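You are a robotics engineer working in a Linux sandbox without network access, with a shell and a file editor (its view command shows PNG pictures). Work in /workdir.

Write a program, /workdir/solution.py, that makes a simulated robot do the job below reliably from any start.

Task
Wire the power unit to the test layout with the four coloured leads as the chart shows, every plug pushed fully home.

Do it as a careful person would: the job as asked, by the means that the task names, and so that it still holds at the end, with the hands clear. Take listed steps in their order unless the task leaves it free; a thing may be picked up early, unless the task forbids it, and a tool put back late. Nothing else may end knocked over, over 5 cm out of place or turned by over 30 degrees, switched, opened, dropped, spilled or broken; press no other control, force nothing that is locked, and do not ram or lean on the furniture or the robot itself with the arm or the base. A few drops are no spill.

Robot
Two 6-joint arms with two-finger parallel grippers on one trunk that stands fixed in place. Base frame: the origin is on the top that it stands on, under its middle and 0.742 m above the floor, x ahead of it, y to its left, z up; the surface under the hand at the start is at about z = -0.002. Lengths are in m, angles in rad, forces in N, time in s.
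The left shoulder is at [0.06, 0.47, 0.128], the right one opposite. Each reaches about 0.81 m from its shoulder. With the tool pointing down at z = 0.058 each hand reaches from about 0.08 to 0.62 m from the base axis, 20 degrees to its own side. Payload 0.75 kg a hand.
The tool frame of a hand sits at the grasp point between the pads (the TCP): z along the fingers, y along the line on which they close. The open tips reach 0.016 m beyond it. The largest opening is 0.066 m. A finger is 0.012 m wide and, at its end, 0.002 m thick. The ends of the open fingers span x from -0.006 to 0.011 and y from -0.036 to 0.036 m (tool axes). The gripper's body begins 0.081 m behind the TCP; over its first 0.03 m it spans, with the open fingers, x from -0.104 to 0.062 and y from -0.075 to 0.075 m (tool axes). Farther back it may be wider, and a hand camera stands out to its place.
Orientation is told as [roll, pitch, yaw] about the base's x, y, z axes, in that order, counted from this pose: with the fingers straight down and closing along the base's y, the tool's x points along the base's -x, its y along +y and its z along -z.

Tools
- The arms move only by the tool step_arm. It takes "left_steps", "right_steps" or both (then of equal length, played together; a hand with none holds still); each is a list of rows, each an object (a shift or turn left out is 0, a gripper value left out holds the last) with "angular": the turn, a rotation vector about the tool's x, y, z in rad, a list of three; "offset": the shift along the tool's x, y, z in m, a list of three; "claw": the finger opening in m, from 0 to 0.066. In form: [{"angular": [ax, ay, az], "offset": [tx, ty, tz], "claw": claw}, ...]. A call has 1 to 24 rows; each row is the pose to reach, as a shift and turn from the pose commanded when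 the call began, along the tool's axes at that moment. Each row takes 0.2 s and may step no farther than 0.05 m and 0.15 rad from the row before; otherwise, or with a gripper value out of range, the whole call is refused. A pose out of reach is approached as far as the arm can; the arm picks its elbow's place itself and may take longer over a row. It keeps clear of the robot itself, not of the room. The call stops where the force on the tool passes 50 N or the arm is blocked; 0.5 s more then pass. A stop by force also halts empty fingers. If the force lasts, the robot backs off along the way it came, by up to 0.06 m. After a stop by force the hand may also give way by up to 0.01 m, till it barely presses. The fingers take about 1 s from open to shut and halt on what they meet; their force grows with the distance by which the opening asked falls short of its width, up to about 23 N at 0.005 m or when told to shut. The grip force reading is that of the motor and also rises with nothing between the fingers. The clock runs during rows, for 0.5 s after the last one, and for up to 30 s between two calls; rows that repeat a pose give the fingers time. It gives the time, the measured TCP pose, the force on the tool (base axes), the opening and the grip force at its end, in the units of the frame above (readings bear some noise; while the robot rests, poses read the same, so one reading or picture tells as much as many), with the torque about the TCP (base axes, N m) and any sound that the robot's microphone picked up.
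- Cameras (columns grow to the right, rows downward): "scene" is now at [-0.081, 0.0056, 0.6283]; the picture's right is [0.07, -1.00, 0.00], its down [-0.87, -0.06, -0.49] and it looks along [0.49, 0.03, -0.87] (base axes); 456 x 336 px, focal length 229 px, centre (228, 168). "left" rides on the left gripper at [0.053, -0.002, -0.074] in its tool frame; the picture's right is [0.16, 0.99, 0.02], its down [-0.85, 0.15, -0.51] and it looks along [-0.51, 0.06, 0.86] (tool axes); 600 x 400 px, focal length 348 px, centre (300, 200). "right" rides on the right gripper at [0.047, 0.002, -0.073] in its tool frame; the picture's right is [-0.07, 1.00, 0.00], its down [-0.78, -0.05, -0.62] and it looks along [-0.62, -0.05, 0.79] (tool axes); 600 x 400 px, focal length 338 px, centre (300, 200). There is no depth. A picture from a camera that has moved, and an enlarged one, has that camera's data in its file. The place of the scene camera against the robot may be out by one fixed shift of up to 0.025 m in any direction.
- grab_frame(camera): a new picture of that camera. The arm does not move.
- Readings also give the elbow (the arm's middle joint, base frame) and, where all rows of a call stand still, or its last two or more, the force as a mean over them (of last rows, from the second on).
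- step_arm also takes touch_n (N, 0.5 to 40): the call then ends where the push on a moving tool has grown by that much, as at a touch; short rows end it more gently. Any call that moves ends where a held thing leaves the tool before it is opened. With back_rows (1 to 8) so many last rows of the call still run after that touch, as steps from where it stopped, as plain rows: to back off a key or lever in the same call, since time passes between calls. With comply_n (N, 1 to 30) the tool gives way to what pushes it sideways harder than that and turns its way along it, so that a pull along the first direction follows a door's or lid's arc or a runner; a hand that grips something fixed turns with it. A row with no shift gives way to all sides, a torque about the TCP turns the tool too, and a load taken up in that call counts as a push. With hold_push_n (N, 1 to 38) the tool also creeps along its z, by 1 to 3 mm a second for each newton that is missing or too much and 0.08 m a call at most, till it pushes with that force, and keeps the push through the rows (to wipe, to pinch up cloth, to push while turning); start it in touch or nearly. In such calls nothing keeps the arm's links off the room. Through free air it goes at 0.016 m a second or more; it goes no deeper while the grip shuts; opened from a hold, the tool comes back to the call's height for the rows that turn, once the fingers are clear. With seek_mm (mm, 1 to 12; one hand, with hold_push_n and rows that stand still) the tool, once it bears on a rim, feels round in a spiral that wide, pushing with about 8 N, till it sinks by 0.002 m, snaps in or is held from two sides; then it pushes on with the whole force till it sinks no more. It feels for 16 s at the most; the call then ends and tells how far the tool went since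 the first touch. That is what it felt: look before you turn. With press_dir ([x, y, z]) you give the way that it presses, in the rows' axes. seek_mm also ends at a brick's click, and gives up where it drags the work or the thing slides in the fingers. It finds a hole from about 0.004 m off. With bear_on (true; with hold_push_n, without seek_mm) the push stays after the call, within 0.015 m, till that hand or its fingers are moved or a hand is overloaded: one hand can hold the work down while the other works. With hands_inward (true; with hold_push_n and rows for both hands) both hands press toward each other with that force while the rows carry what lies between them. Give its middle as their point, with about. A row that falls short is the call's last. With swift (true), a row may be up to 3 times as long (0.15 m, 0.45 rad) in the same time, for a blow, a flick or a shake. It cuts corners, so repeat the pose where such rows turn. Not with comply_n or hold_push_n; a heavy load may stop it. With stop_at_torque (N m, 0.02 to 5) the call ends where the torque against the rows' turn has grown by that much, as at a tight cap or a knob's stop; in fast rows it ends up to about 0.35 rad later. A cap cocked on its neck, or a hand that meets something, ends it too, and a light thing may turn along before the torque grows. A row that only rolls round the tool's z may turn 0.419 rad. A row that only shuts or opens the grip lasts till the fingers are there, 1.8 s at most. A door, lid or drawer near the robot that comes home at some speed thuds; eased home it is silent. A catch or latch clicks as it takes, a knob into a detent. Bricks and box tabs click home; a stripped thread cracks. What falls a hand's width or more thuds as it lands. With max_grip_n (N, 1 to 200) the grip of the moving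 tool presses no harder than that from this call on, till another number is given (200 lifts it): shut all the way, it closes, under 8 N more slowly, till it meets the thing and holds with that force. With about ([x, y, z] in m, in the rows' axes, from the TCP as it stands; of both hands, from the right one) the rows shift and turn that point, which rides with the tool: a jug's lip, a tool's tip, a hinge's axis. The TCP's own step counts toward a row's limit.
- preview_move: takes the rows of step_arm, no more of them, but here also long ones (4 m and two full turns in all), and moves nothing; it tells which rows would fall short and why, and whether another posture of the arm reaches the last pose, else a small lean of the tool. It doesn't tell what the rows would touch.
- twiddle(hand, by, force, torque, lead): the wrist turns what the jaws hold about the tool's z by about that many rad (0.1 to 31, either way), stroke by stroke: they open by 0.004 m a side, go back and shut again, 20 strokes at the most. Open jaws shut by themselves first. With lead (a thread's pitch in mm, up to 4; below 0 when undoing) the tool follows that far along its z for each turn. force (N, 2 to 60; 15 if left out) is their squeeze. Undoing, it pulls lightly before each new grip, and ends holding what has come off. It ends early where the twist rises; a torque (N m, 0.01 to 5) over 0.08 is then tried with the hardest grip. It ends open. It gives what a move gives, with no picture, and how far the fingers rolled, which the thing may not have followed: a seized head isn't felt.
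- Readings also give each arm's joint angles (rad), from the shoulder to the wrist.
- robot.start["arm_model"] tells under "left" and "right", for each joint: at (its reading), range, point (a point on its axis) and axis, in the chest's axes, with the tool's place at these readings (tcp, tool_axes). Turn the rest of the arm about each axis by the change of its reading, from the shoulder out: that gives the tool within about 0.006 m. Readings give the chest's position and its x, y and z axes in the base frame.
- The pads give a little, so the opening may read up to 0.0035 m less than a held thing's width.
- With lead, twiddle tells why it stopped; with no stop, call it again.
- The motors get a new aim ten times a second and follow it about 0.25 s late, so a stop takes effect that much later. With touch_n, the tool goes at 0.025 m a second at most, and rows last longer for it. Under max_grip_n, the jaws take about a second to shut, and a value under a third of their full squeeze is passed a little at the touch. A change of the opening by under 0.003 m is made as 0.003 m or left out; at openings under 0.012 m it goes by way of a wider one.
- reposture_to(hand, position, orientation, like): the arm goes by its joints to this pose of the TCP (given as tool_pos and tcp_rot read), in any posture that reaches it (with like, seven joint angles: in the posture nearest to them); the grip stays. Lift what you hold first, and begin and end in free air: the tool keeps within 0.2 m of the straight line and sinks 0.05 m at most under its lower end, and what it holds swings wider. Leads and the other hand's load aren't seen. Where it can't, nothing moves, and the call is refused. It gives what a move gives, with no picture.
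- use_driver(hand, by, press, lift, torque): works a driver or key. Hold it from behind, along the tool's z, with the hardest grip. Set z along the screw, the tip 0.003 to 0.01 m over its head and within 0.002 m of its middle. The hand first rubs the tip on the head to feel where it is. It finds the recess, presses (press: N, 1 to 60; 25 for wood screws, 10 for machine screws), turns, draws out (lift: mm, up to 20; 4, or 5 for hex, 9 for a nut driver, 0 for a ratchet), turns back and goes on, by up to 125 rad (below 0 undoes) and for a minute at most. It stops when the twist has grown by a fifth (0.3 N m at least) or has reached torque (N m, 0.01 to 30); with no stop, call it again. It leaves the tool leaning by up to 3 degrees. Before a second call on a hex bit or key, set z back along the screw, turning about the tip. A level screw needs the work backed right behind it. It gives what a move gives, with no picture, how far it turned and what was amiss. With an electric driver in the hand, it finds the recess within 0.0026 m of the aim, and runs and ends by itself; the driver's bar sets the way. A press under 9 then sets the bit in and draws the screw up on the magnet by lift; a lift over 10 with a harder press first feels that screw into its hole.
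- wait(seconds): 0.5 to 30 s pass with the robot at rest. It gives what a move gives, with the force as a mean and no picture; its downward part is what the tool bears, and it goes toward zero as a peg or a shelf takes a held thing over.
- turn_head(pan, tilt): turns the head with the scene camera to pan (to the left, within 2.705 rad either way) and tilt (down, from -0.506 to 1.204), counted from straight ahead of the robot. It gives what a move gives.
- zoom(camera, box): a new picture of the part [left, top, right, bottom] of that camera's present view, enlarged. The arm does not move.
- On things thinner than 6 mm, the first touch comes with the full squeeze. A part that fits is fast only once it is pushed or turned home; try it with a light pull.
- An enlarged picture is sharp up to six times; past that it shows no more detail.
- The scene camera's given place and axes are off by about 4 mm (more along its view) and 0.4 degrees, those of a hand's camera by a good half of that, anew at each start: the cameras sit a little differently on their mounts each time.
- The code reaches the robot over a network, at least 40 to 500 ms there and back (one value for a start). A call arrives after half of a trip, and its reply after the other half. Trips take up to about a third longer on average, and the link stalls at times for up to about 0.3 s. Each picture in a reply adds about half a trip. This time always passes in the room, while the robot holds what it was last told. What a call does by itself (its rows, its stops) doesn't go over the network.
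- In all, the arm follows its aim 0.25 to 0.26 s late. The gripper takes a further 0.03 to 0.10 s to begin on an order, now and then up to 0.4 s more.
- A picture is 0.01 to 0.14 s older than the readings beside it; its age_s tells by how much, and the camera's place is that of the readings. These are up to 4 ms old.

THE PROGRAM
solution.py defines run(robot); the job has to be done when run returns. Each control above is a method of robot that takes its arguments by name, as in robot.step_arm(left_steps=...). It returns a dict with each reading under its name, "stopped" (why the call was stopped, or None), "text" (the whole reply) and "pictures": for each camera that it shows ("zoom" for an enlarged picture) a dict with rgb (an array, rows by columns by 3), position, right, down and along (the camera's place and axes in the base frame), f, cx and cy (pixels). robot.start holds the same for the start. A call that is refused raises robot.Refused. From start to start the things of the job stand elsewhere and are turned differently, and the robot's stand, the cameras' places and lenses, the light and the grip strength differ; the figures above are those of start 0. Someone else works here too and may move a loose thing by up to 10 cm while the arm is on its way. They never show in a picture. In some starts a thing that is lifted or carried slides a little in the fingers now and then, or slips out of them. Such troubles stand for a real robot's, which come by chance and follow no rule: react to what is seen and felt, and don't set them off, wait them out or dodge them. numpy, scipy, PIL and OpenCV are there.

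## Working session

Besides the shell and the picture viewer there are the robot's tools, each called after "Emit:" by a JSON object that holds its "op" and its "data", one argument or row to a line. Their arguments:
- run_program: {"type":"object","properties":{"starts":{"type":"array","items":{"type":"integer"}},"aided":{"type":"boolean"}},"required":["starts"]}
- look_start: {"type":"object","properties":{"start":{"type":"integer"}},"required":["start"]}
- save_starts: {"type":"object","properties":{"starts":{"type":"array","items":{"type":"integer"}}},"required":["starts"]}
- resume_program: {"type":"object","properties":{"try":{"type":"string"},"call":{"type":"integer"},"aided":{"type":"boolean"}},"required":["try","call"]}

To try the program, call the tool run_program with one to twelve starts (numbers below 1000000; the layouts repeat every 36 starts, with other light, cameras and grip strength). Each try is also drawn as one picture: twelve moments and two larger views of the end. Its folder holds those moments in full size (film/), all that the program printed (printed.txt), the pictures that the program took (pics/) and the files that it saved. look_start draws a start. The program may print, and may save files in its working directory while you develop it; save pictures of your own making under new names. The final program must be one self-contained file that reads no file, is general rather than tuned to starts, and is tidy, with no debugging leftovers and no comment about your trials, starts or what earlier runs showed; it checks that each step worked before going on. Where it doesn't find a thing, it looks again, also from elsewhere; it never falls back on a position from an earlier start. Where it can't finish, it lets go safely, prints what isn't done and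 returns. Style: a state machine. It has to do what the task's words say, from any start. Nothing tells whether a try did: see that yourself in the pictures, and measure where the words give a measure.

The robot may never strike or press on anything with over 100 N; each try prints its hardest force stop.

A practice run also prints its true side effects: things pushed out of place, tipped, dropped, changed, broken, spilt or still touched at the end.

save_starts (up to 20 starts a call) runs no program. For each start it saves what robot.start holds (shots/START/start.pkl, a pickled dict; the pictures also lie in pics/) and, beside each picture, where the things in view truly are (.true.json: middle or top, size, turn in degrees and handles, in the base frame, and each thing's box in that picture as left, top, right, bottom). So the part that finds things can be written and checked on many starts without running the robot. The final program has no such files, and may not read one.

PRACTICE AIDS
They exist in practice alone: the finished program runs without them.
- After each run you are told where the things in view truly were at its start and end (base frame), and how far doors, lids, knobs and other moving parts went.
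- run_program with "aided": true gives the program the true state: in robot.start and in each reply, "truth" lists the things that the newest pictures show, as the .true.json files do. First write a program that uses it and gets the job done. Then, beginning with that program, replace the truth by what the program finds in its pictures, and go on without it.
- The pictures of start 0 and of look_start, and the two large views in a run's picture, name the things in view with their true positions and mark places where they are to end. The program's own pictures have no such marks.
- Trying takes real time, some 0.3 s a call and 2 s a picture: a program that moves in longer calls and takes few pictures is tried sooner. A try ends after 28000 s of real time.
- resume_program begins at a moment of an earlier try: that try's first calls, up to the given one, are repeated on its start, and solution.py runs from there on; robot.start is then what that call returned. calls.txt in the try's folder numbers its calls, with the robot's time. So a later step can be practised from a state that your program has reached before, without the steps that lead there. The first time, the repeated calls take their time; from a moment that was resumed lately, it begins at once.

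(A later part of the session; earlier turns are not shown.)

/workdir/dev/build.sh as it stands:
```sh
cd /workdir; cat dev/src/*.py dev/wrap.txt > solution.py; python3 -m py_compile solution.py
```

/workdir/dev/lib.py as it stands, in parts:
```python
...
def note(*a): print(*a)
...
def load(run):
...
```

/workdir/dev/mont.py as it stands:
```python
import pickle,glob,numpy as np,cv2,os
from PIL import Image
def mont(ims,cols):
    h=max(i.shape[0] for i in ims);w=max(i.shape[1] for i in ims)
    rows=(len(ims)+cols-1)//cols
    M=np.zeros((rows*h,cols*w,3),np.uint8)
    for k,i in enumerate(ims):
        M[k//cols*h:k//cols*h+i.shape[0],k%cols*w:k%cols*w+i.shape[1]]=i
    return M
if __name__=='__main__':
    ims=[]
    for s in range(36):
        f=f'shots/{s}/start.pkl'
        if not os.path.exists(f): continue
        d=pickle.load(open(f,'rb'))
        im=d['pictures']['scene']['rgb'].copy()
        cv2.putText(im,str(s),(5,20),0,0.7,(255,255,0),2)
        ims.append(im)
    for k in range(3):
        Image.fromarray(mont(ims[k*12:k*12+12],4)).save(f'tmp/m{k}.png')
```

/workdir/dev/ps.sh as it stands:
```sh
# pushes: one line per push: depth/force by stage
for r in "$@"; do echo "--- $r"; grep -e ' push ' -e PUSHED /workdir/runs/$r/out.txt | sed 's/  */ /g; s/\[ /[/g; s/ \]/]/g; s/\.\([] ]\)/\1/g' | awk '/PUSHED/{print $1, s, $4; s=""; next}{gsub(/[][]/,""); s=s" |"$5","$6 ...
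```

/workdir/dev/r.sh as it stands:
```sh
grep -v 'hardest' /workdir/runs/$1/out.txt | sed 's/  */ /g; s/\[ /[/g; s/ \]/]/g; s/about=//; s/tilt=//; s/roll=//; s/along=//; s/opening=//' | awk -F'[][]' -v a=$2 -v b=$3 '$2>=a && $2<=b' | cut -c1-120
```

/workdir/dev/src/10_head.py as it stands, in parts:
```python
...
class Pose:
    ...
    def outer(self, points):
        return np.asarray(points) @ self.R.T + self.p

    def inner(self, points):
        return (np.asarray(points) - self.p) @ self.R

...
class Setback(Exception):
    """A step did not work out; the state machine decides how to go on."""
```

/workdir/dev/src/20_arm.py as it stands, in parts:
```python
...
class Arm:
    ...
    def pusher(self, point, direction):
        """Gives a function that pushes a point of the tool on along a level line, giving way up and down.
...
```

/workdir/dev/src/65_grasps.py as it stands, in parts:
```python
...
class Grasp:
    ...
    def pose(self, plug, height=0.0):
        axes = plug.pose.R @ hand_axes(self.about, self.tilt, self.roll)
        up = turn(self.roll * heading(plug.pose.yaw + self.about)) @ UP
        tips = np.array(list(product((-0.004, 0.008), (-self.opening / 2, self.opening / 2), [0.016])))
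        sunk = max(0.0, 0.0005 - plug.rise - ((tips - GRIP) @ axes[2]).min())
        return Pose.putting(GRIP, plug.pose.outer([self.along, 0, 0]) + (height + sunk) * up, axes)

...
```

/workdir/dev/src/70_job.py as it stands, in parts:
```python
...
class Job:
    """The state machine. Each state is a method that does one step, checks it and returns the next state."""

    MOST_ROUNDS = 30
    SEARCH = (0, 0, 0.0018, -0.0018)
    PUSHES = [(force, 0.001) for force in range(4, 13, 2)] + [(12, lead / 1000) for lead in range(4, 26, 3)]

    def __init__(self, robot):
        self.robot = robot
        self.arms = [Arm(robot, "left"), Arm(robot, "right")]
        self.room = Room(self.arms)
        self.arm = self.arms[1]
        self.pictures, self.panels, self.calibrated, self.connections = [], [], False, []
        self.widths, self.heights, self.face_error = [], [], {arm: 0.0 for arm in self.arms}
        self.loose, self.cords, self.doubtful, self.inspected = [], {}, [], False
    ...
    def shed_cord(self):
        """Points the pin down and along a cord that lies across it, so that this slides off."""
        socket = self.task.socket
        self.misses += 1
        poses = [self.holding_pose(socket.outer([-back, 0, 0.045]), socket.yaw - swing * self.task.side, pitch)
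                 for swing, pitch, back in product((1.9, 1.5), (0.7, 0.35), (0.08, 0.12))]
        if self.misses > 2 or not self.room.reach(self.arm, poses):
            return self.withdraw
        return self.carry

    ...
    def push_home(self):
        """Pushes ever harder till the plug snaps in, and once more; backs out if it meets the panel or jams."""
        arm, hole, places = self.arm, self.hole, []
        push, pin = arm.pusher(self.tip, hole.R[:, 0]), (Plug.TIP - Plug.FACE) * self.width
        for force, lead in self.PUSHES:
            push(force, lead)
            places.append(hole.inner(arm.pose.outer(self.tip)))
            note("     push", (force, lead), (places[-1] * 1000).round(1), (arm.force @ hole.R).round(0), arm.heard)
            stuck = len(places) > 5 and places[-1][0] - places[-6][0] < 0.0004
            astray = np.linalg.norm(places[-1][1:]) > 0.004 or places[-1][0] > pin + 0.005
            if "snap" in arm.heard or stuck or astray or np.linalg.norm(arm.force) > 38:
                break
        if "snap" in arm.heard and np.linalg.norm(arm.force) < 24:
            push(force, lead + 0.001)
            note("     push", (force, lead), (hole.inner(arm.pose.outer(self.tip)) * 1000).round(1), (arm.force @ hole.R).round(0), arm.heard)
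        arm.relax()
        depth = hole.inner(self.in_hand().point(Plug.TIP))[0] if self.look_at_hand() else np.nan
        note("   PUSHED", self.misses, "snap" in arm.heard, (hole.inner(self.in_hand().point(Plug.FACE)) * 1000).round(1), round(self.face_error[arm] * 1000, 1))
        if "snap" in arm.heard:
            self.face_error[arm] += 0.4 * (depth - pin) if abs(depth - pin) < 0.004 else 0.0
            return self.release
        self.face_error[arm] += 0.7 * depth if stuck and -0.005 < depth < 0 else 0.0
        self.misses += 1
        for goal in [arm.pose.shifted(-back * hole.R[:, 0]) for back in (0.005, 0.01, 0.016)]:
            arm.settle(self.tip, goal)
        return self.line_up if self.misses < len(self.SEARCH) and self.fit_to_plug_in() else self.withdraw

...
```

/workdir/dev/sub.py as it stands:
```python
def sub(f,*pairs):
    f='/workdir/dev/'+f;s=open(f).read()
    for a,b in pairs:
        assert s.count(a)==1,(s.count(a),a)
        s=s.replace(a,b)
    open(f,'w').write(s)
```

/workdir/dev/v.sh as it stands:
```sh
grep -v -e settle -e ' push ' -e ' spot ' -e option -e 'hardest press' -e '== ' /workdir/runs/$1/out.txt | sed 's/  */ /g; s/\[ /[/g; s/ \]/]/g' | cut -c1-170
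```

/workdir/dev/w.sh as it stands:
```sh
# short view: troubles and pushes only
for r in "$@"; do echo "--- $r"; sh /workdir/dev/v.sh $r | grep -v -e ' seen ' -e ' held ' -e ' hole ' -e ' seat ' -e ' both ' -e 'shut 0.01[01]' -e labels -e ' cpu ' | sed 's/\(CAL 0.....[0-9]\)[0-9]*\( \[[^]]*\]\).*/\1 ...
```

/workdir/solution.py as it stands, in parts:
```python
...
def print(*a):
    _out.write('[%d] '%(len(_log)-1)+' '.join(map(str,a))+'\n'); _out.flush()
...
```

Emit:
{"op": "run_program", "data": {
  "starts": [171,146,149,150,151,152,153,154,155,158,159,161]
}}

```text
start 171: the program ran to its end; ended at 1584 s after 943 calls; force stops 0; side effects: none; picture: runs/031_start171/film.png
truly, at the start (base frame, m): red lead middle [0.193, 0.063, -0.001]; blue lead middle [0.088, 0.029, -0.001]; green lead middle [0.251, 0.214, -0.001]; yellow lead middle [0.258, 0.258, 0.0]; yellow plug middle [0.32, -0.019, 0.003], turned 178.0 degrees; test layout chart middle [0.559, 0.186, 0.133], turned -89.0 degrees
truly, at the end (base frame, m): red lead middle [0.236, 0.172, 0.009]; red plug middle [0.306, 0.424, 0.029], turned 152.0 degrees; red plug middle [0.321, -0.046, 0.028], turned 7.0 degrees; blue lead middle [0.237, 0.152, 0.012]; blue plug middle [0.308, 0.374, 0.029], turned 93.0 degrees; blue plug middle [0.318, 0.082, 0.028], turned -15.0 degrees; green lead middle [0.223, 0.109, 0.005]; green plug middle [0.309, 0.323, 0.028], turned 119.0 degrees; yellow lead middle [0.248, 0.098, 0.022]; yellow plug middle [0.311, 0.271, 0.029], turned -106.0 degrees; yellow plug middle [0.32, 0.018, 0.029], turned 91.0 degrees; test layout chart middle [0.559, 0.186, 0.133], turned -89.0 degrees; yellow model paint pot middle [0.581, -0.243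, 0.022], turned 19.0 degrees; brown model paint pot middle [0.621, -0.356, 0.022], turned -130.0 degrees; grey model paint pot middle [0.57, -0.141, 0.022], turned 85.0 degrees; blue model paint pot middle [0.614, -0.198, 0.022], turned -6.0 degrees

start 146: the program ran to its end; ended at 985 s after 621 calls; force stops 0; side effects: none; picture: runs/031_start146/film.png
truly, at the start (base frame, m): red lead middle [0.384, -0.048, -0.003]; red plug middle [0.38, 0.252, 0.001], turned -11.0 degrees; red plug middle [0.39, -0.347, 0.001], turned -157.0 degrees; green lead middle [0.334, 0.027, -0.003]; green plug middle [0.363, 0.303, 0.001], turned 175.0 degrees; green plug middle [0.313, -0.262, 0.001], turned 167.0 degrees; yellow lead middle [0.267, 0.02, -0.003]; yellow plug middle [0.283, -0.279, 0.001], turned -161.0 degrees; test layout chart middle [0.647, 0.069, 0.131], turned -89.0 degrees
truly, at the end (base frame, m): red lead middle [0.316, 0.109, 0.007]; red plug middle [0.405, -0.118, 0.027], turned -44.0 degrees; blue lead middle [0.264, 0.135, 0.007]; blue plug middle [0.397, 0.303, 0.028], turned -71.0 degrees; blue plug middle [0.403, 0.013, 0.028], turned -51.0 degrees; green lead middle [0.303, 0.031, 0.005]; green plug middle [0.406, -0.183, 0.028], turned -51.0 degrees; yellow lead middle [0.258, 0.081, 0.006]; blue model paint pot middle [0.671, -0.309, 0.019], turned 49.0 degrees; grey model paint pot middle [0.659, -0.207, 0.019], turned 34.0 degrees; brown model paint pot middle [0.689, -0.396, 0.019], turned -84.0 degrees; yellow model paint pot middle [0.704, -0.352, 0.019], turned -34.0 degrees; test layout chart middle [0.647, 0.069, 0.131], turned -89.0 degrees

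start 149: the program ran to its end; ended at 915 s after 574 calls; force stops 0; side effects: none; picture: runs/031_start149/film.png
truly, at the start (base frame, m): red lead middle [0.328, -0.008, -0.003]; red plug middle [0.376, 0.29, 0.001], turned -91.0 degrees; red plug middle [0.278, -0.305, 0.001], turned -91.0 degrees; blue lead middle [0.117, -0.007, -0.003]; blue plug middle [0.159, 0.288, 0.001], turned -29.0 degrees; blue plug middle [0.158, -0.272, 0.001], turned 59.0 degrees; green lead middle [0.306, 0.116, -0.003]; green plug middle [0.333, 0.414, 0.001], turned 47.0 degrees; green plug middle [0.28, -0.183, 0.001], turned 151.0 degrees; yellow lead middle [0.164, 0.09, -0.003]; yellow plug middle [0.204, 0.338, 0.001], turned 70.0 degrees; yellow plug middle [0.19, -0.176, 0.001], turned -131.0 degrees; test layout chart middle [0.607, 0.041, 0.118], turned -96.0 degrees
truly, at the end (base frame, m): red lead middle [0.285, 0.121, 0.006]; red plug middle [0.4, 0.357, 0.028], turned 94.0 degrees; red plug middle [0.346, -0.117, 0.028], turned -62.0 degrees; blue lead middle [0.235, 0.17, 0.007]; blue plug middle [0.394, 0.304, 0.028], turned 110.0 degrees; blue plug middle [0.361, 0.018, 0.028], turned -129.0 degrees; green lead middle [0.269, 0.06, 0.005]; green plug middle [0.388, 0.25, 0.028], turned -131.0 degrees; green plug middle [0.338, -0.184, 0.028], turned -34.0 degrees; yellow lead middle [0.227, 0.095, 0.006]; yellow plug middle [0.382, 0.197, 0.028], turned -99.0 degrees; yellow plug middle [0.354, -0.049, 0.028], turned -59.0 degrees; brown model paint pot middle [0.564, -0.421, 0.017], turned -56.0 degrees; blue model paint pot middle [0.588, -0.346, 0.017], turned 9.0 degrees; grey model paint pot middle [0.604, -0.282,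 0.017], turned 52.0 degrees; yellow model paint pot middle [0.627, -0.383, 0.017], turned -17.0 degrees

start 150: the program ran to its end; ended at 933 s after 525 calls; force stops 0; side effects: none; picture: runs/031_start150/film.png
truly, at the start (base frame, m): red lead middle [0.261, 0.002, -0.003]; red plug middle [0.302, 0.283, 0.001], turned 83.0 degrees; red plug middle [0.271, -0.286, 0.001], turned 68.0 degrees; blue lead middle [0.196, 0.052, -0.003]; blue plug middle [0.249, 0.302, 0.001], turned 89.0 degrees; blue plug middle [0.202, -0.227, 0.001], turned 50.0 degrees; green lead middle [0.293, 0.096, -0.003]; green plug middle [0.28, 0.396, 0.001], turned 46.0 degrees; green plug middle [0.308, -0.204, 0.001], turned -165.0 degrees; yellow lead middle [0.333, 0.213, -0.003]; yellow plug middle [0.349, 0.489, 0.001], turned 86.0 degrees; yellow plug middle [0.313, -0.067, 0.001], turned 80.0 degrees; test layout chart middle [0.599, 0.099, 0.118], turned -93.0 degrees; grey model paint pot middle [0.584, -0.224, 0.02], turned 55.0 degrees
truly, at the end (base frame, m): red lead middle [0.283, 0.141, 0.006]; red plug middle [0.381, 0.382, 0.029], turned 4.0 degrees; red plug middle [0.346, -0.093, 0.028], turned -90.0 degrees; blue lead middle [0.224, 0.188, 0.007]; blue plug middle [0.377, 0.329, 0.029], turned -8.0 degrees; blue plug middle [0.356, 0.042, 0.029], turned -118.0 degrees; green lead middle [0.272, 0.074, 0.005]; green plug middle [0.373, 0.275, 0.029], turned -37.0 degrees; green plug middle [0.342, -0.161, 0.028], turned -82.0 degrees; yellow lead middle [0.283, 0.088, 0.007]; yellow plug middle [0.369, 0.221, 0.029], turned -22.0 degrees; yellow plug middle [0.351, -0.026, 0.029], turned -102.0 degrees; yellow model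 paint pot middle [0.596, -0.337, 0.02], turned -57.0 degrees; grey model paint pot middle [0.584, -0.224, 0.02], turned 55.0 degrees; blue model paint pot middle [0.638, -0.309, 0.02], turned 8.0 degrees; brown model paint pot middle [0.625, -0.433, 0.02], turned -116.0 degrees

start 151: the program ran to its end; ended at 841 s after 570 calls; force stops 0; side effects: none; picture: runs/031_start151/film.png
truly, at the start (base frame, m): red lead middle [0.208, -0.054, -0.007]; red plug middle [0.208, 0.242, -0.004], turned 21.0 degrees; red plug middle [0.215, -0.331, -0.003], turned -179.0 degrees; blue lead middle [0.167, 0.014, -0.007]; blue plug middle [0.128, 0.306, -0.004], turned -41.0 degrees; blue plug middle [0.12, -0.268, -0.004], turned -71.0 degrees; green lead middle [0.362, 0.046, -0.007]; green plug middle [0.383, 0.297, -0.004], turned -43.0 degrees; green plug middle [0.308, -0.223, -0.004], turned 99.0 degrees; yellow lead middle [0.235, 0.079, -0.006]; yellow plug middle [0.255, 0.379, -0.004], turned -37.0 degrees; yellow plug middle [0.236, -0.219, -0.004], turned 127.0 degrees; test layout chart middle [0.632, 0.034, 0.119], turned -95.0 degrees; grey model paint pot middle [0.649, -0.254, 0.015], turned 86.0 degrees
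truly, at the end (base frame, m): red lead middle [0.317, 0.1, 0.007]; red plug middle [0.419, 0.341, 0.023], turned -123.0 degrees; red plug middle [0.378, -0.13, 0.023], turned -88.0 degrees; blue lead middle [0.259, 0.145, 0.003]; blue plug middle [0.414, 0.289, 0.023], turned -96.0 degrees; blue plug middle [0.389, 0.0, 0.023], turned -79.0 degrees; green lead middle [0.298, 0.03, 0.0]; green plug middle [0.372, -0.195, 0.023], turned -118.0 degrees; yellow lead middle [0.259, 0.099, -0.001]; yellow plug middle [0.384, -0.065, 0.023], turned -49.0 degrees; yellow model paint pot middle [0.613, -0.413, 0.015], turned 3.0 degrees; blue model paint pot middle [0.646, -0.364, 0.015], turned 41.0 degrees; grey model paint pot middle [0.649, -0.254, 0.015], turned 86.0 degrees; brown model paint pot middle [0.654, -0.44, 0.015], turned -87.0 degrees; test layout chart middle [0.632, 0.034, 0.119], turned -95.0 degrees

start 152: the program ran to its end; ended at 1073 s after 680 calls; force stops 0; side effects: none; picture: runs/031_start152/film.png
truly, at the start (base frame, m): red lead middle [0.309, 0.008, -0.003]; red plug middle [0.325, 0.301, 0.0], turned 30.0 degrees; red plug middle [0.247, -0.265, 0.0], turned 100.0 degrees; blue lead middle [0.216, 0.053, -0.003]; blue plug middle [0.219, -0.244, 0.0], turned 47.0 degrees; green lead middle [0.375, 0.147, -0.003]; green plug middle [0.406, 0.441, 0.0], turned 10.0 degrees; green plug middle [0.335, -0.144, 0.0], turned 137.0 degrees; yellow lead middle [0.259, 0.158, -0.003]; yellow plug middle [0.336, 0.415, 0.0], turned -94.0 degrees; test layout chart middle [0.616, 0.054, 0.122], turned -96.0 degrees
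truly, at the end (base frame, m): red lead middle [0.314, 0.122, 0.003]; red plug middle [0.361, -0.105, 0.026], turned -100.0 degrees; blue lead middle [0.261, 0.145, 0.006]; blue plug middle [0.374, 0.021, 0.026], turned -72.0 degrees; green lead middle [0.283, 0.078, 0.004]; green plug middle [0.355, -0.168, 0.026], turned -3.0 degrees; yellow lead middle [0.244, 0.118, 0.005]; yellow model paint pot middle [0.593, -0.348, 0.016], turned -57.0 degrees; brown model paint pot middle [0.593, -0.43, 0.016], turned -115.0 degrees; grey model paint pot middle [0.604, -0.269, 0.016], turned 94.0 degrees; blue model paint pot middle [0.641, -0.33, 0.016], turned 6.0 degrees; test layout chart middle [0.616, 0.054, 0.122], turned -96.0 degrees

start 153: the program ran to its end; ended at 830 s after 556 calls; force stops 0; side effects: none; picture: runs/031_start153/film.png
truly, at the start (base frame, m): red lead middle [0.254, -0.024, 0.0]; red plug middle [0.282, 0.266, 0.004], turned 107.0 degrees; red plug middle [0.241, -0.323, 0.004], turned 137.0 degrees; blue lead middle [0.103, 0.0, 0.0]; blue plug middle [0.176, 0.248, 0.004], turned 131.0 degrees; blue plug middle [0.125, -0.285, 0.004], turned 69.0 degrees; green lead middle [0.336, 0.102, 0.0]; green plug middle [0.348, 0.395, 0.004], turned -92.0 degrees; green plug middle [0.323, -0.19, 0.004], turned -99.0 degrees; yellow lead middle [0.216, 0.096, 0.0]; yellow plug middle [0.23, 0.389, 0.004], turned 97.0 degrees; yellow plug middle [0.186, -0.191, 0.004], turned 54.0 degrees; test layout chart middle [0.621, 0.06, 0.132], turned -92.0 degrees; grey model paint pot middle [0.628, -0.241, 0.023], turned 93.0 degrees; yellow model paint pot middle [0.625, -0.342, 0.023], turned 3.0 degrees; blue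 model paint pot middle [0.656, -0.299, 0.023], turned 40.0 degrees
truly, at the end (base frame, m): red lead middle [0.293, 0.111, 0.012]; red plug middle [0.396, 0.349, 0.03], turned -6.0 degrees; red plug middle [0.378, -0.123, 0.03], turned -87.0 degrees; blue lead middle [0.246, 0.155, 0.01]; blue plug middle [0.394, 0.298, 0.031], turned 4.0 degrees; blue plug middle [0.383, 0.006, 0.03], turned -96.0 degrees; green lead middle [0.283, 0.037, 0.008]; green plug middle [0.392, 0.247, 0.031], turned 2.0 degrees; green plug middle [0.376, -0.187, 0.03], turned 138.0 degrees; yellow lead middle [0.241, 0.085, 0.009]; yellow plug middle [0.39, 0.196, 0.03], turned -64.0 degrees; yellow plug middle [0.381, -0.059, 0.03], turned -74.0 degrees; yellow model paint pot middle [0.625, -0.342, 0.023], turned 3.0 degrees; grey model paint pot middle [0.628, -0.241, 0.023], turned 93.0 degrees; blue model paint pot middle [0.656, -0.299, 0.023], turned 40.0 degrees; brown model paint pot middle [0.649, -0.42, 0.023], turned -81.0 degrees

start 154: the program ran to its end; ended at 804 s after 499 calls; force stops 0; side effects: none; picture: runs/031_start154/film.png
truly, at the start (base frame, m): red lead middle [0.271, -0.013, -0.002]; red plug middle [0.289, -0.309, 0.002], turned 150.0 degrees; blue lead middle [0.201, -0.012, -0.002]; blue plug middle [0.177, 0.257, 0.002], turned 163.0 degrees; blue plug middle [0.259, -0.287, 0.002], turned 17.0 degrees; green lead middle [0.318, 0.056, -0.002]; green plug middle [0.348, 0.339, 0.002], turned 93.0 degrees; green plug middle [0.369, -0.205, 0.002], turned 87.0 degrees; yellow lead middle [0.235, 0.124, -0.001]; yellow plug middle [0.264, -0.17, 0.002], turned 138.0 degrees; test layout chart middle [0.621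, 0.083, 0.132], turned -89.0 degrees
truly, at the end (base frame, m): red lead middle [0.298, 0.126, 0.008]; red plug middle [0.393, -0.106, 0.028], turned -10.0 degrees; blue lead middle [0.243, 0.149, 0.008]; blue plug middle [0.388, 0.025, 0.028], turned 31.0 degrees; green lead middle [0.285, 0.043, 0.006]; green plug middle [0.395, -0.171, 0.028], turned -35.0 degrees; yellow lead middle [0.247, 0.102, 0.007]; yellow model paint pot middle [0.632, -0.33, 0.019], turned -61.0 degrees; brown model paint pot middle [0.656, -0.416, 0.019], turned -82.0 degrees; test layout chart middle [0.621, 0.083, 0.132], turned -89.0 degrees; blue model paint pot middle [0.687, -0.302, 0.019], turned 42.0 degrees; grey model paint pot middle [0.676, -0.223, 0.019], turned 82.0 degrees

start 155: the program ran to its end; ended at 964 s after 609 calls; force stops 0; side effects: none; picture: runs/031_start155/film.png
truly, at the start (base frame, m): red lead middle [0.191, -0.031, -0.001]; red plug middle [0.141, 0.243, 0.003], turned 55.0 degrees; red plug middle [0.281, -0.304, 0.003], turned 162.0 degrees; blue lead middle [0.303, -0.025, -0.001]; blue plug middle [0.225, 0.258, 0.003], turned 87.0 degrees; blue plug middle [0.379, -0.288, 0.003], turned 62.0 degrees; green lead middle [0.336, 0.157, -0.001]; green plug middle [0.266, 0.389, 0.003], turned 71.0 degrees; green plug middle [0.361, -0.119, 0.003], turned 53.0 degrees; yellow lead middle [0.194, -0.018, 0.0]; yellow plug middle [0.07, 0.24, 0.003], turned -50.0 degrees; yellow plug middle [0.206, -0.297, 0.003], turned 101.0 degrees; test layout chart middle [0.611, 0.147, 0.13], turned -85.0 degrees
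truly, at the end (base frame, m): red lead middle [0.286, 0.123, 0.012]; red plug middle [0.357, 0.373, 0.03], turned -79.0 degrees; red plug middle [0.402, -0.098, 0.03], turned -79.0 degrees; blue lead middle [0.251, 0.139, 0.006]; blue plug middle [0.362, 0.321, 0.03], turned -74.0 degrees; blue plug middle [0.389, 0.032, 0.029], turned -50.0 degrees; green lead middle [0.286, 0.063, 0.006]; green plug middle [0.367, 0.269, 0.029], turned -160.0 degrees; green plug middle [0.408, -0.164, 0.029], turned -7.0 degrees; yellow lead middle [0.282, 0.064, 0.01]; yellow plug middle [0.372, 0.218, 0.029], turned -85.0 degrees; yellow plug middle [0.396, -0.033, 0.03], turned -123.0 degrees; test layout chart middle [0.611, 0.147, 0.13], turned -85.0 degrees; brown model paint pot middle [0.679, -0.371, 0.022], turned -124.0 degrees; grey model paint pot middle [0.653, -0.2, 0.022], turned 25.0 degrees; yellow model paint pot middle [0.704, -0.313, 0.022], turned -19.0 degrees

start 158: the program ran to its end; ended at 952 s after 605 calls; force stops 0; side effects: none; picture: runs/031_start158/film.png
truly, at the start (base frame, m): red lead middle [0.327, -0.002, -0.006]; red plug middle [0.358, 0.298, -0.002], turned 1.0 degrees; red plug middle [0.298, -0.301, -0.002], turned 169.0 degrees; blue lead middle [0.12, 0.029, -0.006]; blue plug middle [0.122, 0.308, -0.002], turned 42.0 degrees; blue plug middle [0.151, -0.261, -0.002], turned 76.0 degrees; green lead middle [0.306, 0.123, -0.006]; green plug middle [0.347, 0.421, -0.002], turned -1.0 degrees; green plug middle [0.267, -0.175, -0.002], turned 168.0 degrees; yellow lead middle [0.186, 0.137, -0.006]; yellow plug middle [0.214, 0.408, -0.002], turned 41.0 degrees; yellow plug middle [0.208, -0.137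, -0.002], turned 155.0 degrees; test layout chart middle [0.6, 0.076, 0.128], turned -94.0 degrees; grey model paint pot middle [0.595, -0.184, 0.015], turned 107.0 degrees
truly, at the end (base frame, m): red lead middle [0.278, 0.152, 0.003]; red plug middle [0.373, 0.394, 0.026], turned -19.0 degrees; blue lead middle [0.22, 0.197, 0.004]; blue plug middle [0.371, 0.34, 0.026], turned 15.0 degrees; blue plug middle [0.357, 0.053, 0.025], turned -86.0 degrees; green lead middle [0.288, 0.088, 0.002]; green plug middle [0.368, 0.286, 0.025], turned -94.0 degrees; green plug middle [0.347, -0.15, 0.026], turned -107.0 degrees; yellow lead middle [0.215, 0.11, 0.003]; yellow plug middle [0.365, 0.232, 0.025], turned 125.0 degrees; yellow plug middle [0.353, -0.015, 0.025], turned -76.0 degrees; yellow model paint pot middle [0.573, -0.365, 0.015], turned -80.0 degrees; blue model paint pot middle [0.594, -0.286, 0.015], turned 56.0 degrees; grey model paint pot middle [0.595, -0.184, 0.015], turned 107.0 degrees; brown model paint pot middle [0.646, -0.427, 0.015], turned -39.0 degrees; test layout chart middle [0.6, 0.076, 0.128], turned -94.0 degrees

start 159: the program ran to its end; ended at 1103 s after 643 calls; force stops 0; side effects: none; picture: runs/031_start159/film.png
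truly, at the start (base frame, m): red lead middle [0.258, 0.015, 0.002]; red plug middle [0.259, 0.314, 0.006], turned -36.0 degrees; red plug middle [0.258, -0.285, 0.006], turned -171.0 degrees; blue lead middle [0.21, 0.073, 0.002]; blue plug middle [0.234, 0.326, 0.006], turned 19.0 degrees; blue plug middle [0.211, -0.187, 0.006], turned 113.0 degrees; green lead middle [0.296, 0.094, 0.003]; green plug middle [0.37, 0.345, 0.006], turned 82.0 degrees; green plug middle [0.282, -0.18, 0.006], turned 117.0 degrees; yellow lead middle [0.086, 0.062, 0.002]; yellow plug middle [0.09, 0.325, 0.006], turned 114.0 degrees; yellow plug middle [0.123, -0.215, 0.006], turned 40.0 degrees; test layout chart middle [0.596, 0.045, 0.139], turned -97.0 degrees; grey model paint pot middle [0.602, -0.254, 0.023], turned 82.0 degrees; blue model paint pot middle [0.619, -0.318, 0.023], turned 19.0 degrees; yellow model paint pot middle [0.587, -0.369, 0.023], turned -51.0 degrees
truly, at the end (base frame, m): red lead middle [0.283, 0.121, 0.011]; red plug middle [0.387, 0.36, 0.031], turned -170.0 degrees; red plug middle [0.337, -0.108, 0.031], turned -79.0 degrees; blue lead middle [0.23, 0.168, 0.01]; blue plug middle [0.382, 0.31, 0.031], turned -111.0 degrees; blue plug middle [0.35, 0.018, 0.031], turned -148.0 degrees; green lead middle [0.251, 0.062, 0.009]; green plug middle [0.376, 0.26, 0.031], turned 139.0 degrees; green plug middle [0.33, -0.171, 0.031], turned -39.0 degrees; yellow lead middle [0.212, 0.092, 0.011]; yellow plug middle [0.371, 0.209, 0.031], turned -166.0 degrees; yellow plug middle [0.344, -0.045, 0.032], turned -157.0 degrees; yellow model paint pot middle [0.587, -0.369, 0.023], turned -51.0 degrees; brown model paint pot middle [0.569, -0.44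, 0.023], turned -78.0 degrees; grey model paint pot middle [0.602, -0.254, 0.023], turned 82.0 degrees; blue model paint pot middle [0.619, -0.318, 0.023], turned 19.0 degrees

start 161: the program ran to its end; ended at 999 s after 648 calls; force stops 0; side effects: none; picture: runs/031_start161/film.png
truly, at the start (base frame, m): red lead middle [0.3, 0.03, -0.006]; red plug middle [0.287, 0.322, -0.002], turned 54.0 degrees; red plug middle [0.25, -0.252, -0.002], turned 89.0 degrees; blue lead middle [0.09, -0.042, -0.006]; green lead middle [0.344, 0.173, -0.006]; green plug middle [0.34, 0.474, -0.002], turned 62.0 degrees; green plug middle [0.35, -0.128, -0.002], turned 139.0 degrees; yellow lead middle [0.235, 0.19, -0.006]; yellow plug middle [0.221, 0.491, -0.002], turned 14.0 degrees; yellow plug middle [0.251, -0.11, -0.002], turned -175.0 degrees; test layout chart middle [0.615, 0.125, 0.126], turned -79.0 degrees
truly, at the end (base frame, m): red lead middle [0.296, 0.163, 0.002]; red plug middle [0.397, -0.053, 0.025], turned -28.0 degrees; blue lead middle [0.245, 0.166, 0.004]; green lead middle [0.275, 0.095, 0.005]; green plug middle [0.405, -0.12, 0.025], turned -38.0 degrees; yellow lead middle [0.248, 0.149, 0.002]; yellow plug middle [0.389, 0.014, 0.025], turned -45.0 degrees; test layout chart middle [0.615, 0.125, 0.126], turned -79.0 degrees; yellow model paint pot middle [0.697, -0.261, 0.016], turned 15.0 degrees; brown model paint pot middle [0.712, -0.351, 0.016], turned -50.0 degrees; grey model paint pot middle [0.668, -0.175, 0.016], turned 65.0 degrees; blue model paint pot middle [0.724, -0.21, 0.016], turned 19.0 degrees
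```

```bash
cd /workdir; sh dev/w.sh $(cd runs; ls -d 031*) | grep -v -e ' shut ' -e '^ok' -e 'serve' | sed 's/\(lay at .*\] .....\).*/\1/' | cut -c1-120; grep -il -e leant -e lean runs/031*/printed.txt
```

```text
--- 031_start146
[48] CAL 0.00025 [24 0 0 30]
[95] CAL 0.00030 [52 9 12 54]
[144] lay at [0.365 -0.355 0.0021] -1.05
[391] lay at [0.32 0.335 0.0029] 1.1
[621] All four leads are wired as the chart shows.
--- 031_start149
[30] CAL 0.00012 [22 0 0 17]
[75] CAL 0.00027 [49 5 8 47]
[343] lay at [0.29 0.305 0.0001] 1.1
[574] All four leads are wired as the chart shows.
--- 031_start150
[29] CAL 0.00011 [21 0 0 23]
[74] CAL 0.00023 [43 4 12 51]
[525] All four leads are wired as the chart shows.
--- 031_start151
[30] CAL 0.00020 [23 0 0 20]
[75] CAL 0.00031 [51 7 8 47]
[128] lay at [0.305 -0.22 -0.0063] -1.1
[570] All four leads are wired as the chart shows.
--- 031_start152
[30] CAL 0.00016 [23 0 0 23]
[75] CAL 0.00045 [53 8 12 53]
[278] lay at [0.155 -0.085 0.0037] -1.1
[362] lay at [0.335 0.32 0.0037] 0.861
[536] drag [0.1761 0.3147 0.0144] [0.3431 0.3228 0.0416]
[563] drag [0.3266 0.3298 0.0144] [0.2698 0.3112 0.0416]
[574] !! stopped in row 3 (left hand): the force on the tool changed by as much as was asked; the commanded pose now lie
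[574] drag_clear: the left arm stopped in row 3 (left hand): the force on the tool changed by as much as was asked; the 
[595] drag [0.3053 0.3096 0.0144] [0.229 0.2602 0.0416]
[680] All four leads are wired as the chart shows.
--- 031_start153
[30] CAL 0.00016 [24 0 0 10]
[30] locate_units: the wide views of the sockets do not agree yet
[54] CAL 0.00022 [44 0 0 41]
[100] CAL 0.00037 [73 8 12 69]
[556] All four leads are wired as the chart shows.
--- 031_start154
[31] CAL 0.00024 [21 0 0 22]
[76] CAL 0.00035 [51 3 11 46]
[499] All four leads are wired as the chart shows.
--- 031_start155
[30] CAL 0.00022 [23 0 0 23]
[75] CAL 0.00031 [48 8 10 50]
[375] !! stopped in row 1 (left hand): the force on the tool changed by as much as was asked; the commanded pose now lie
[375] pick_up: the left arm stopped in row 1 (left hand): the force on the tool changed by as much as was asked; the com
[458] !! stopped in row 1 (left hand): the force on the tool changed by as much as was asked; the commanded pose now lie
[458] pick_up: the left arm stopped in row 1 (left hand): the force on the tool changed by as much as was asked; the com
[534] lay at [0.14 0.2 0.0033] 1.1
[609] All four leads are wired as the chart shows.
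--- 031_start158
[29] CAL 0.00018 [22 0 0 20]
[74] CAL 0.00039 [47 8 11 44]
[337] lay at [0.275 0.29 -0.002] 1.1
[516] drag [0.1076 0.3083 0.0075] [0.145 0.1864 0.0341]
[605] All four leads are wired as the chart shows.
--- 031_start159
[30] CAL 0.00015 [20 0 0 21]
[75] CAL 0.00039 [49 8 11 52]
[251] PUSHED 0 False [-2.8 0.1 0.3] -0.0
[255] !! stopped in row 4 (right hand): the force on the tool changed by as much as was asked; the commanded pose now li
[255] line_up: the right arm stopped in row 4 (right hand): the force on the tool changed by as much as was asked; the c
[281] PUSHED 0 False [-2.6 -0. -0.1] -0.0
[301] PUSHED 1 False [-3. -0.5 -0.] -0.0
[311] lay at [0.275 -0.085 0.0065] 0.0
[643] All four leads are wired as the chart shows.
--- 031_start161
[30] CAL 0.00013 [24 0 0 22]
[76] CAL 0.00047 [48 8 6 48]
[287] lay at [0.17 0.005 -0.0047] -1
[326] lay at [0.245 0.26 -0.0047] 1.061
[419] lay at [0.23 0.23 -0.0047] 1.1
[648] All four leads are wired as the chart shows.
--- 031_start171
[29] CAL 0.00016 [20 0 0 20]
[75] CAL 0.00038 [45 8 12 48]
[112] drag [0.3074 0.0216 0.0097] [0.2332 0.0215 0.0367]
[248] drag [0.2657 -0.0253 0.0108] [0.2179 -0.1682 0.0384]
[277] drag [0.2016 -0.0367 0.0121] [0.2778 0.0475 0.0398]
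[350] drag [0.2032 0.0705 0.0131] [0.257 0.1261 0.0402]
[548] drag [0.1499 0.335 0.0128] [0.2843 0.0072 0.0398]
[579] drag [0.2755 0.1158 0.0115] [0.2313 -0.0408 0.0385]
[614] drag [0.1945 0.0353 0.0118] [0.2332 -0.0415 0.0388]
[624] drag_clear: the fingers did not close on the yellow cord
[645] drag [0.1989 0.0457 0.0118] [0.1374 -0.0213 0.0389]
[675] drag [0.1804 0.0021 0.0118] [0.157 -0.0595 0.0387]
[681] drag_clear: the fingers did not close on the yellow cord
[711] drag [0.259 0.0124 0.0118] [-0.0296 0.1853 0.0408]
[840] lay at [0.155 -0.04 0.0017] -1
[861] drag [0.1277 0.0028 0.0116] [0.1919 -0.1044 0.0369]
[943] All four leads are wired as the chart shows.
```

```bash
cd /workdir/dev; sh ps.sh 031_start159 | cut -c1-330; sh r.sh 031_start159 249 272 | grep -v push; python3 - <<'E'
from lib import *
L=load('031_start159');print([i for i in range(225,345) if L[i][0]=='zoom'])
E
```

```text
--- 031_start159
[145]  |1.7,0.3,0.3 F4,-1,0 |2.5,0.3,0.2 F6,-1,1 |3,0,0.2 F8,-1,-0 |3.9,0.3,0.1 F11,-1,2 |4.4,0.4,0.1 F13,-2,1 |5,0.4,0.2 F16,-3,4 |8.6,0.3,0 F15,-4,2* |8.8,0.5,-0.3 F22,-8,5* True
[197]  |1.6,-0.2,0.7 F5,-1,2 |2.1,-0.3,0.7 F6,-2,1 |3.2,-0.2,0.6 F9,-1,1 |3.7,-0.1,0.7 F10,-2,1 |4.1,-0.3,0.8 F13,-2,1 |6.9,0.1,0.8 F13,-1,1 |8.2,-0.1,0.7 F16,-4,3* |8.2,0,0.6 F19,-6,4* True
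[251]  |1.6,-2.1,-0.1 F5,-2,-1 |3.6,-0.4,0.5 F6,0,0 |3.7,-0.5,0.5 F8,-1,-2 |4.4,-0.4,0.6 F10,1,-1 |4.8,-0.4,0.7 F12,-0,-1 |5.2,-0.4,0.3 F13,-1,1 |5.3,-0.4,0.3 F15,-4,0 |5.5,-0.4,0.4 F17,-6,1 |5.5,-0.1,0.4 F18,-8,2 |5.8,0.1,0.3 F20,-10,3 |6.1,0.1,0.3 F22,-11,4 |6.3,0.2,0.3 F22,-11,2 |6.3,0.4,0.2 F25,-17,3 False
[281]  |5.8,0.1,-0.5 F5,0,0 |5.9,0.2,-0.5 F5,0,0 |5.9,0.2,-0.4 F9,-1,0 |6.2,0.6,-0.3 F11,1,1 |6.2,0.5,-0.3 F11,-0,-0 |6.2,0.4,-0.2 F13,-2,-0 False
[301]  |4.9,-1.3,0.9 F-1,8,-9 |5,-1.3,0.9 F1,10,-2 |5.1,-1.1,0.9 F3,9,-0 |5.1,-1.2,1 F5,9,-5 |5.2,-1.1,1 F7,10,-0 |5.2,-1,0.9 F8,9,0 False
[365]  |2.6,0,0.4 F5,1,4 |2.7,-0.1,0.6 F6,-1,-1 |3.3,-0,0.5 F8,-1,-2 |3.8,-0.1,0.5 F11,-1,-2 |4.7,0.2,0.6 F12,-0,-2 |5.3,0.2,0.5 F15,-5,1 |7.3,0.1,0.4 F16,-6,0 |9.3,-0,0.3 F18,-8,2* |9.3,-0,0.3 F19,-9,2* True
[416]  |1.2,0.1,1.3 F4,-2,-0 |1.7,-0,1.1 F7,-2,2 |2.4,0,1.1 F9,-2,0 |2.8,0,1.1 F12,-2,-2 |3.2,-0,1.1 F13,-1,-1 |3.6,0.1,1.2 F15,-4,-1 |4.1,0,1.2 F17,-5,0 |6.6,0.1,1.1 F16,-5,-0 |8.3,0,0.9 F21,-9,3* |8.3,0.2,0.9 F23,-12,3* True
[467]  |1.5,0.3,-0.1 F5,0,2 |2.2,0.5,0.1 F7,0,0 |2.5,0.5,0.1 F9,1,-0 |2.8,0.5,-0.1 F9,-1,-1 |3.2,0.7,-0 F11,-0,-1 |5.6,0.7,0.1 F16,0,2 |9,0.7,-0.1 F18,1,4* |9.1,1,-0.5 F30,5,11* True
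[519]  |0.7,0,0.7 F6,1,2 |1.8,0.4,0.8 F9,1,3 |2.1,0.5,0.8 F11,1,2 |2.1,0.5,0.8 F12,2,1 |2.5,0.6,0.8 F13,-0,-0 |5.1,0.7,1.1 F16,3,2 |7.7,0.8,0.8 F22,3,6* |7.8,0.9,0.5 F33,4,13* True
[569]  |2,0,0 F5,-0,1 |2.4,0.1,0.2 F7,1,-1 |3.3,0.4,0 F10,-1,1 |3.6,0.4,-0 F12,1,1 |4.2,0.7,-0.1 F13,0,1 |6.6,0.6,-0.1 F16,1,4 |8.9,0.8,0 F22,2,5* |9,0.9,-0.5 F31,2,11* True
[619]  |0.2,-0,-0.1 F4,1,-0 |0.4,0,-0.2 F7,0,0 |0.7,0.5,0.1 F8,1,0 |1.1,0.6,0.2 F10,-0,-1 |1.1,0.7,0.2 F11,1,-1 |2,0.7,0 F15,1,1 |5.5,0.7,0.1 F17,3,3* |6.9,0.8,-0 F24,5,7* True
[251] held blue [2.9 -0. -2.] ypr [-0.9 16.1 0.1] w 12.23 m 0.84 0.011
[251] PUSHED 0 False [-2.8 0.1 0.3] -0.0
[252] settle [-4.9 0.7 -0.] [3. 4. -6.] 0.7
[253] settle [-9.7 1.4 -0.] [5. 5. -9.] 1.0
[254] settle [-15.6 2.2 -0.1] [8. 6. -13.] 1.2
[254] == line_up right ('blue', 'test layout')
[255] !! stopped in row 4 (right hand): the force on the tool changed by as much as was asked; the commanded pose now li
[255] line_up: the right arm stopped in row 4 (right hand): the force on the tool changed by as much as was asked; the c
[255] == let_go right ('blue', 'test layout')
[258] == begin_round right ('blue', 'test layout')
[258] == check_socket right ('blue', 'test layout')
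[262] seat blue [-3.4 -0. 0.] 1.0
[264] seat blue [-3.4 0.4 0.] 1.0
[264] == take_again right ('blue', 'test layout')
[267] settle [-1.4 -1. 0.2] [-2. -4. 0.] 0.4
[268] settle [-0.8 1.9 0.7] [-1. -2. 0.] 1.6
[269] settle [1.4 0.5 3.2] [1. 1. 0.] 0.9
[270] settle [0.4 -0.7 0.8] [1. 1. 0.] 0.2
[271] settle [0.4 1.2 1.8] [1. 1. 0.] 0.7
[272] shut 0.0112 [1.9 2.1 -0.17]
[226, 231, 251, 262, 264, 273, 281, 287, 301, 307, 310, 321, 322, 333, 335, 343]
```

```bash
cd /workdir/dev; cat > pst.py <<'E'
import glob,re,sys,collections,numpy as np
num=lambda s:[float(x) for x in re.findall(r'-?\d+\.?\d*',s)]
R=[]
for f in sorted(glob.glob('/workdir/runs/%s_*/out.txt'%sys.argv[1])+glob.glob('/workdir/runs/%s_*/out.txt'%sys.argv[-1])*(len(sys.argv)>2)):
    cur=[]
    for l in open(f):
        if '== push_home' in l: cur=[];who=l.split('push_home')[1].strip()
        if ' push (' in l: cur.append(num(l)[1:]+['snap' in l])
        if 'PUSHED' in l:
            k=next((i for i,c in enumerate(cur) if c[-1]),None)
            R.append((f.split('/')[3],who,k,cur))
print(sorted(collections.Counter((r[1][:1],-1 if r[2] is None else r[2]) for r in R).items()))
for r in R:
    if r[2] and r[2]>=9: print(r[0],r[1],' '.join('%.1f/%d,%d'%(c[2],-c[5],c[6]) for c in r[3][4:]))
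print('before snap',np.percentile([-r[3][r[2]-1][5] for r in R if r[2]],[5,50,90,99,100]))
E
python3 pst.py '02[356]' 031
```

```text
[(('l', -1), 4), (('l', 2), 3), (('l', 3), 18), (('l', 4), 13), (('l', 5), 45), (('l', 6), 103), (('l', 7), 8), (('l', 9), 1), (('r', -1), 7), (('r', 2), 10), (('r', 3), 19), (('r', 4), 17), (('r', 5), 19), (('r', 6), 54), (('r', 7), 47), (('r', 8), 16), (('r', 9), 2)]
026_start121 left ('green', 'power unit') 1.7/16,1 1.9/20,3 2.8/26,6 4.7/27,6 9.9/28,5 15.6/36,8
031_start150 right ('blue', 'test layout') 5.6/11,1 5.6/13,-1 5.8/14,-4 6.7/17,-8 8.6/18,-8 10.7/20,-11 10.6/22,-13
031_start158 right ('blue', 'test layout') 6.2/14,-1 6.3/15,-5 6.4/17,-8 6.5/19,-11 6.5/21,-13 10.0/21,-13
before snap [ 6. 16. 18. 19. 28.]
```

```bash
cd /workdir/dev; cat > e1.py <<'E'
from sub import sub
sub('src/70_job.py',('''    PUSHES = [(force, 0.001) for force in range(4, 13, 2)] + [(12, lead / 1000) for lead in range(4, 26, 3)]
''','''    PUSHES = ([(force, 0.001) for force in range(4, 13, 2)] + [(12, 0.004), (12, 0.007)]
              + [(force, 0.01) for force in range(12, 31, 3)])
'''),('''            stuck = len(places) > 5 and places[-1][0] - places[-6][0] < 0.0004
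''','''            on_panel = len(places) > 5 and places[-1][0] < min(places[-6][0] + 0.0004, 0.002)
'''),('or stuck or astray','or on_panel or astray'),('if stuck and -0.005','if on_panel and -0.005'),
('''        self.misses += 1
        for goal in [arm.pose''','''        return self.back_out

    def back_out(self):
        """Draws back a plug that has not snapped in, as hard as it takes."""
        arm, hole = self.arm, self.hole
        self.misses += 1
        pull = arm.pusher(self.tip, -hole.R[:, 0])
        for force, lead in self.PUSHES:
            if hole.inner(arm.pose.outer(self.tip))[0] < 0.002:
                break
            pull(force, lead)
            note("     pull", (force, lead), (hole.inner(arm.pose.outer(self.tip)) * 1000).round(1), (arm.force @ hole.R).round(0), arm.heard)
        else:
            raise Setback(f"the {self.task.colour} plug goes neither in nor out")
        for goal in [arm.pose'''),('and once more; backs out if it meets the panel or jams.','and once more; gives up if it meets the panel or jams.'))
E
python3 e1.py; python3 resume.py 031_start159 251 back_out blue right "j.hole=j.task.socket;j.stop=j.begin_round"
```

```text
(no output)
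```

Emit:
{"op": "resume_program", "data": {
  "try": "031_start159",
  "call": 251
}}

```text
start 159: the program ran to its end; ended at 494 s after 35 calls; force stops 0; side effects: wr blue lead b is still touched; picture: runs/032_start159/film.png
truly, at the start (base frame, m): red lead middle [0.258, 0.015, 0.002]; red plug middle [0.259, 0.314, 0.006], turned -36.0 degrees; red plug middle [0.258, -0.285, 0.006], turned -171.0 degrees; blue lead middle [0.21, 0.073, 0.002]; blue plug middle [0.234, 0.326, 0.006], turned 19.0 degrees; blue plug middle [0.211, -0.187, 0.006], turned 113.0 degrees; green lead middle [0.296, 0.094, 0.003]; green plug middle [0.37, 0.345, 0.006], turned 82.0 degrees; green plug middle [0.282, -0.18, 0.006], turned 117.0 degrees; yellow lead middle [0.086, 0.062, 0.002]; yellow plug middle [0.09, 0.325, 0.006], turned 114.0 degrees; yellow plug middle [0.123, -0.215, 0.006], turned 40.0 degrees; test layout chart middle [0.596, 0.045, 0.139], turned -97.0 degrees; grey model paint pot middle [0.602, -0.254, 0.023], turned 82.0 degrees; blue model paint pot middle [0.619, -0.318, 0.023], turned 19.0 degrees; yellow model paint pot middle [0.587, -0.369, 0.023], turned -51.0 degrees
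truly, at the end (base frame, m): red lead middle [0.256, 0.024, 0.008]; red plug middle [0.259, 0.305, 0.006], turned 69.0 degrees; red plug middle [0.337, -0.108, 0.032], turned -179.0 degrees; blue lead middle [0.162, 0.147, 0.006]; blue plug middle [0.234, 0.337, 0.006], turned 101.0 degrees; blue plug middle [0.35, 0.018, 0.032], turned 149.0 degrees; green lead middle [0.28, 0.071, 0.007]; green plug middle [0.371, 0.345, 0.006], turned 121.0 degrees; yellow lead middle [0.072, 0.062, 0.002]; yellow plug middle [0.09, 0.326, 0.006], turned 74.0 degrees; yellow plug middle [0.124, -0.217, 0.006], turned 44.0 degrees; test layout chart middle [0.596, 0.045, 0.139], turned -97.0 degrees; grey model paint pot middle [0.602, -0.254, 0.023], turned 82.0 degrees; blue model paint pot middle [0.619, -0.318, 0.023], turned 19.0 degrees
^^^^^^^
  File "solution.py", line 267, in glide
    self.send([self.aim.toward(aim, (k + 1) / n) for k in range(n)] + [aim] * 2)
    ~~~~~~~~~^^^^^^^^^^^^^^^^^^^^^^^^^^^^^^^^^^^^^^^^^^^^^^^^^^^^^^^^^^^^^^^^^^^
  File "solution.py", line 238, in send
    self.give_up(reply["stopped"] or "could not reach a pose")
    ~~~~~~~~~~~~^^^^^^^^^^^^^^^^^^^^^^^^^^^^^^^^^^^^^^^^^^^^^^
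  File "solution.py", line 243, in give_up
    raise Setback(f"the {self.name} arm {reason}")
<run_path>.Setback: the right arm stopped in row 4 (right hand): the arm was blocked; the commanded pose is now the measured one
```

```bash
cd /workdir/dev; sh r.sh 032_start159 0 100; sh r.sh 031_start155 366 376;  sh r.sh 031_start155 450 459
```

```text
[3] == back_out
[4] pull (4, 0.001) [5.8 0.1 -0.8] [4. 1. 1.] 
[5] pull (6, 0.001) [5.8 0.1 -0.8] [6. 0. -1.] 
[6] pull (8, 0.001) [5.7 0.1 -0.8] [9. 1. -2.] 
[7] pull (10, 0.001) [5.7 0.1 -0.9] [11. 0. 2.] 
[8] pull (12, 0.001) [5.6 0.1 -1.] [12. -0. -0.] 
[9] pull (12, 0.004) [5.5 0.2 -0.9] [14. 3. -0.] 
[10] pull (12, 0.007) [5.6 0.2 -0.7] [15. 4. 1.] 
[11] pull (12, 0.01) [5.5 0.1 -0.8] [17. 7. 0.] 
[12] pull (15, 0.01) [5.4 -0. -0.8] [18. 5. -2.] 
[13] pull (18, 0.01) [-85.3 27.1 -6.2] [-0. 2. -0.] 
[14] settle [-0.6 1.3 0.] [-0. -1. -0.] 0.5
[15] settle [0.5 -0.7 0.2] [0. 0. -0.] 0.4
[16] settle [-0.4 0.2 0.8] [0. 2. 0.] 0.7
[16] == line_up
[18] settle [-0.5 0.7 -0.4] [0. 1. -1.] 0.3
[19] held blue [2.9 -0. -1.7] ypr [-0.1 16.6 0.5] w 12.23 m 0.88 0.011
[19] hole 0.96 [0. 0.1 -0.2]
[19] == enter
[20] settle [0.5 -0.8 -1.1] [0. 1. -1.] 1.1
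[21] settle [-0.7 -1.3 -1.4] [1. 3. -0.] 1.6
[22] settle [-1. 0.3 0.2] [1. 3. -1.] 1.3
[23] settle [1.2 0.4 0.2] [0. 1. -1.] 1.3
[24] settle [0.1 0.1 -0.1] [1. 2. -1.] 1.4
[25] settle [0.8 0.1 0.] [-0. 2. 1.] 1.6
[25] == push_home
[26] push (4, 0.001) [2.1 -0.1 0.2] [-3. 0. -1.] 
[27] push (6, 0.001) [3.1 -0.2 0.1] [-5. 1. -2.] 
[28] push (8, 0.001) [3.8 -0.2 0.5] [-7. 0. -1.] 
[29] push (10, 0.001) [4.1 -0.2 0.6] [-9. 0. -8.] 
[30] push (12, 0.001) [4.7 -0.2 0.4] [-11. 1. -4.] 
[31] push (12, 0.004) [4.8 -0.2 0.4] [-12. -1. -3.] 
[32] push (12, 0.007) [5.1 -0.1 0.4] [-13. -2. -1.] 
[33] push (12, 0.01) [5.5 -0.3 0.1] [-16. -5. 1.] 
[34] push (15, 0.01) [7.5 -0.1 0.3] [-17. -3. 0.] 
[35] !! stopped in row 4 (right hand): the arm was blocked; the commanded pose is now the measured one
[35] Traceback (most recent call last):
[35] cpu 0.9701962
[366] seen blue [221.1 275.7 3.4] ypr [133.5 0.1 -0.8] w 12.61 m 1.00
[368] seen blue [221.1 275.5 3.2] ypr [133.6 -0.3 -0.9] w 12.59 m 1.00
[368] both blue [220.8 275.7 2.9] ypr [133.5 -0.2 -1.1] w 12.64 m 1.00 bench -0.0028
[368] == pick_up left ('blue', 'power unit')
[369] settle [-1.7 1.9 -0.8] [1. -1. -0.] 0.1
[370] settle [0.4 0.1 -0.4] [1. -1. -1.] 0.1
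[371] settle [0.3 1.2 -0.2] [0. -0. 1.] 0.1
[372] settle [-0.5 -0.6 -2.] [1. 1. 3.] 0.3
[373] settle [-0.5 -0.7 -1.9] [1. 3. 13.] 0.2
[374] shut 0.0135 [1.51 3.22 10.39]
[375] !! stopped in row 1 (left hand): the force on the tool changed by as much as was asked; the commanded pose now lie
[375] pick_up: the left arm stopped in row 1 (left hand): the force on the tool changed by as much as was asked; the com
[375] == let_go left ('blue', 'power unit')
[451] seen red [137.7 266.4 3.2] ypr [114.7 -0.4 -1.1] w 12.60 m 1.00
[451] both red [137.9 266.3 3.3] ypr [114.9 0.3 -0.5] w 12.66 m 1.00 bench -0.003
[451] == pick_up left ('red', 'power unit')
[452] settle [-1.8 2.2 -1.6] [1. -2. -0.] 0.3
[453] settle [-1. 0.7 -0.] [1. -1. -0.] 0.2
[454] settle [-0.3 -0.3 1.] [0. -0. 1.] 0.1
[455] settle [0.5 0.1 -1.] [1. 0. 2.] 0.1
[456] settle [0.5 0.1 -1.] [2. 1. 7.] 0.1
[457] shut 0.0135 [0.97 -0.34 7.14]
[458] !! stopped in row 1 (left hand): the force on the tool changed by as much as was asked; the commanded pose now lie
[458] pick_up: the left arm stopped in row 1 (left hand): the force on the tool changed by as much as was asked; the com
[458] == let_go left ('red', 'power unit')
```

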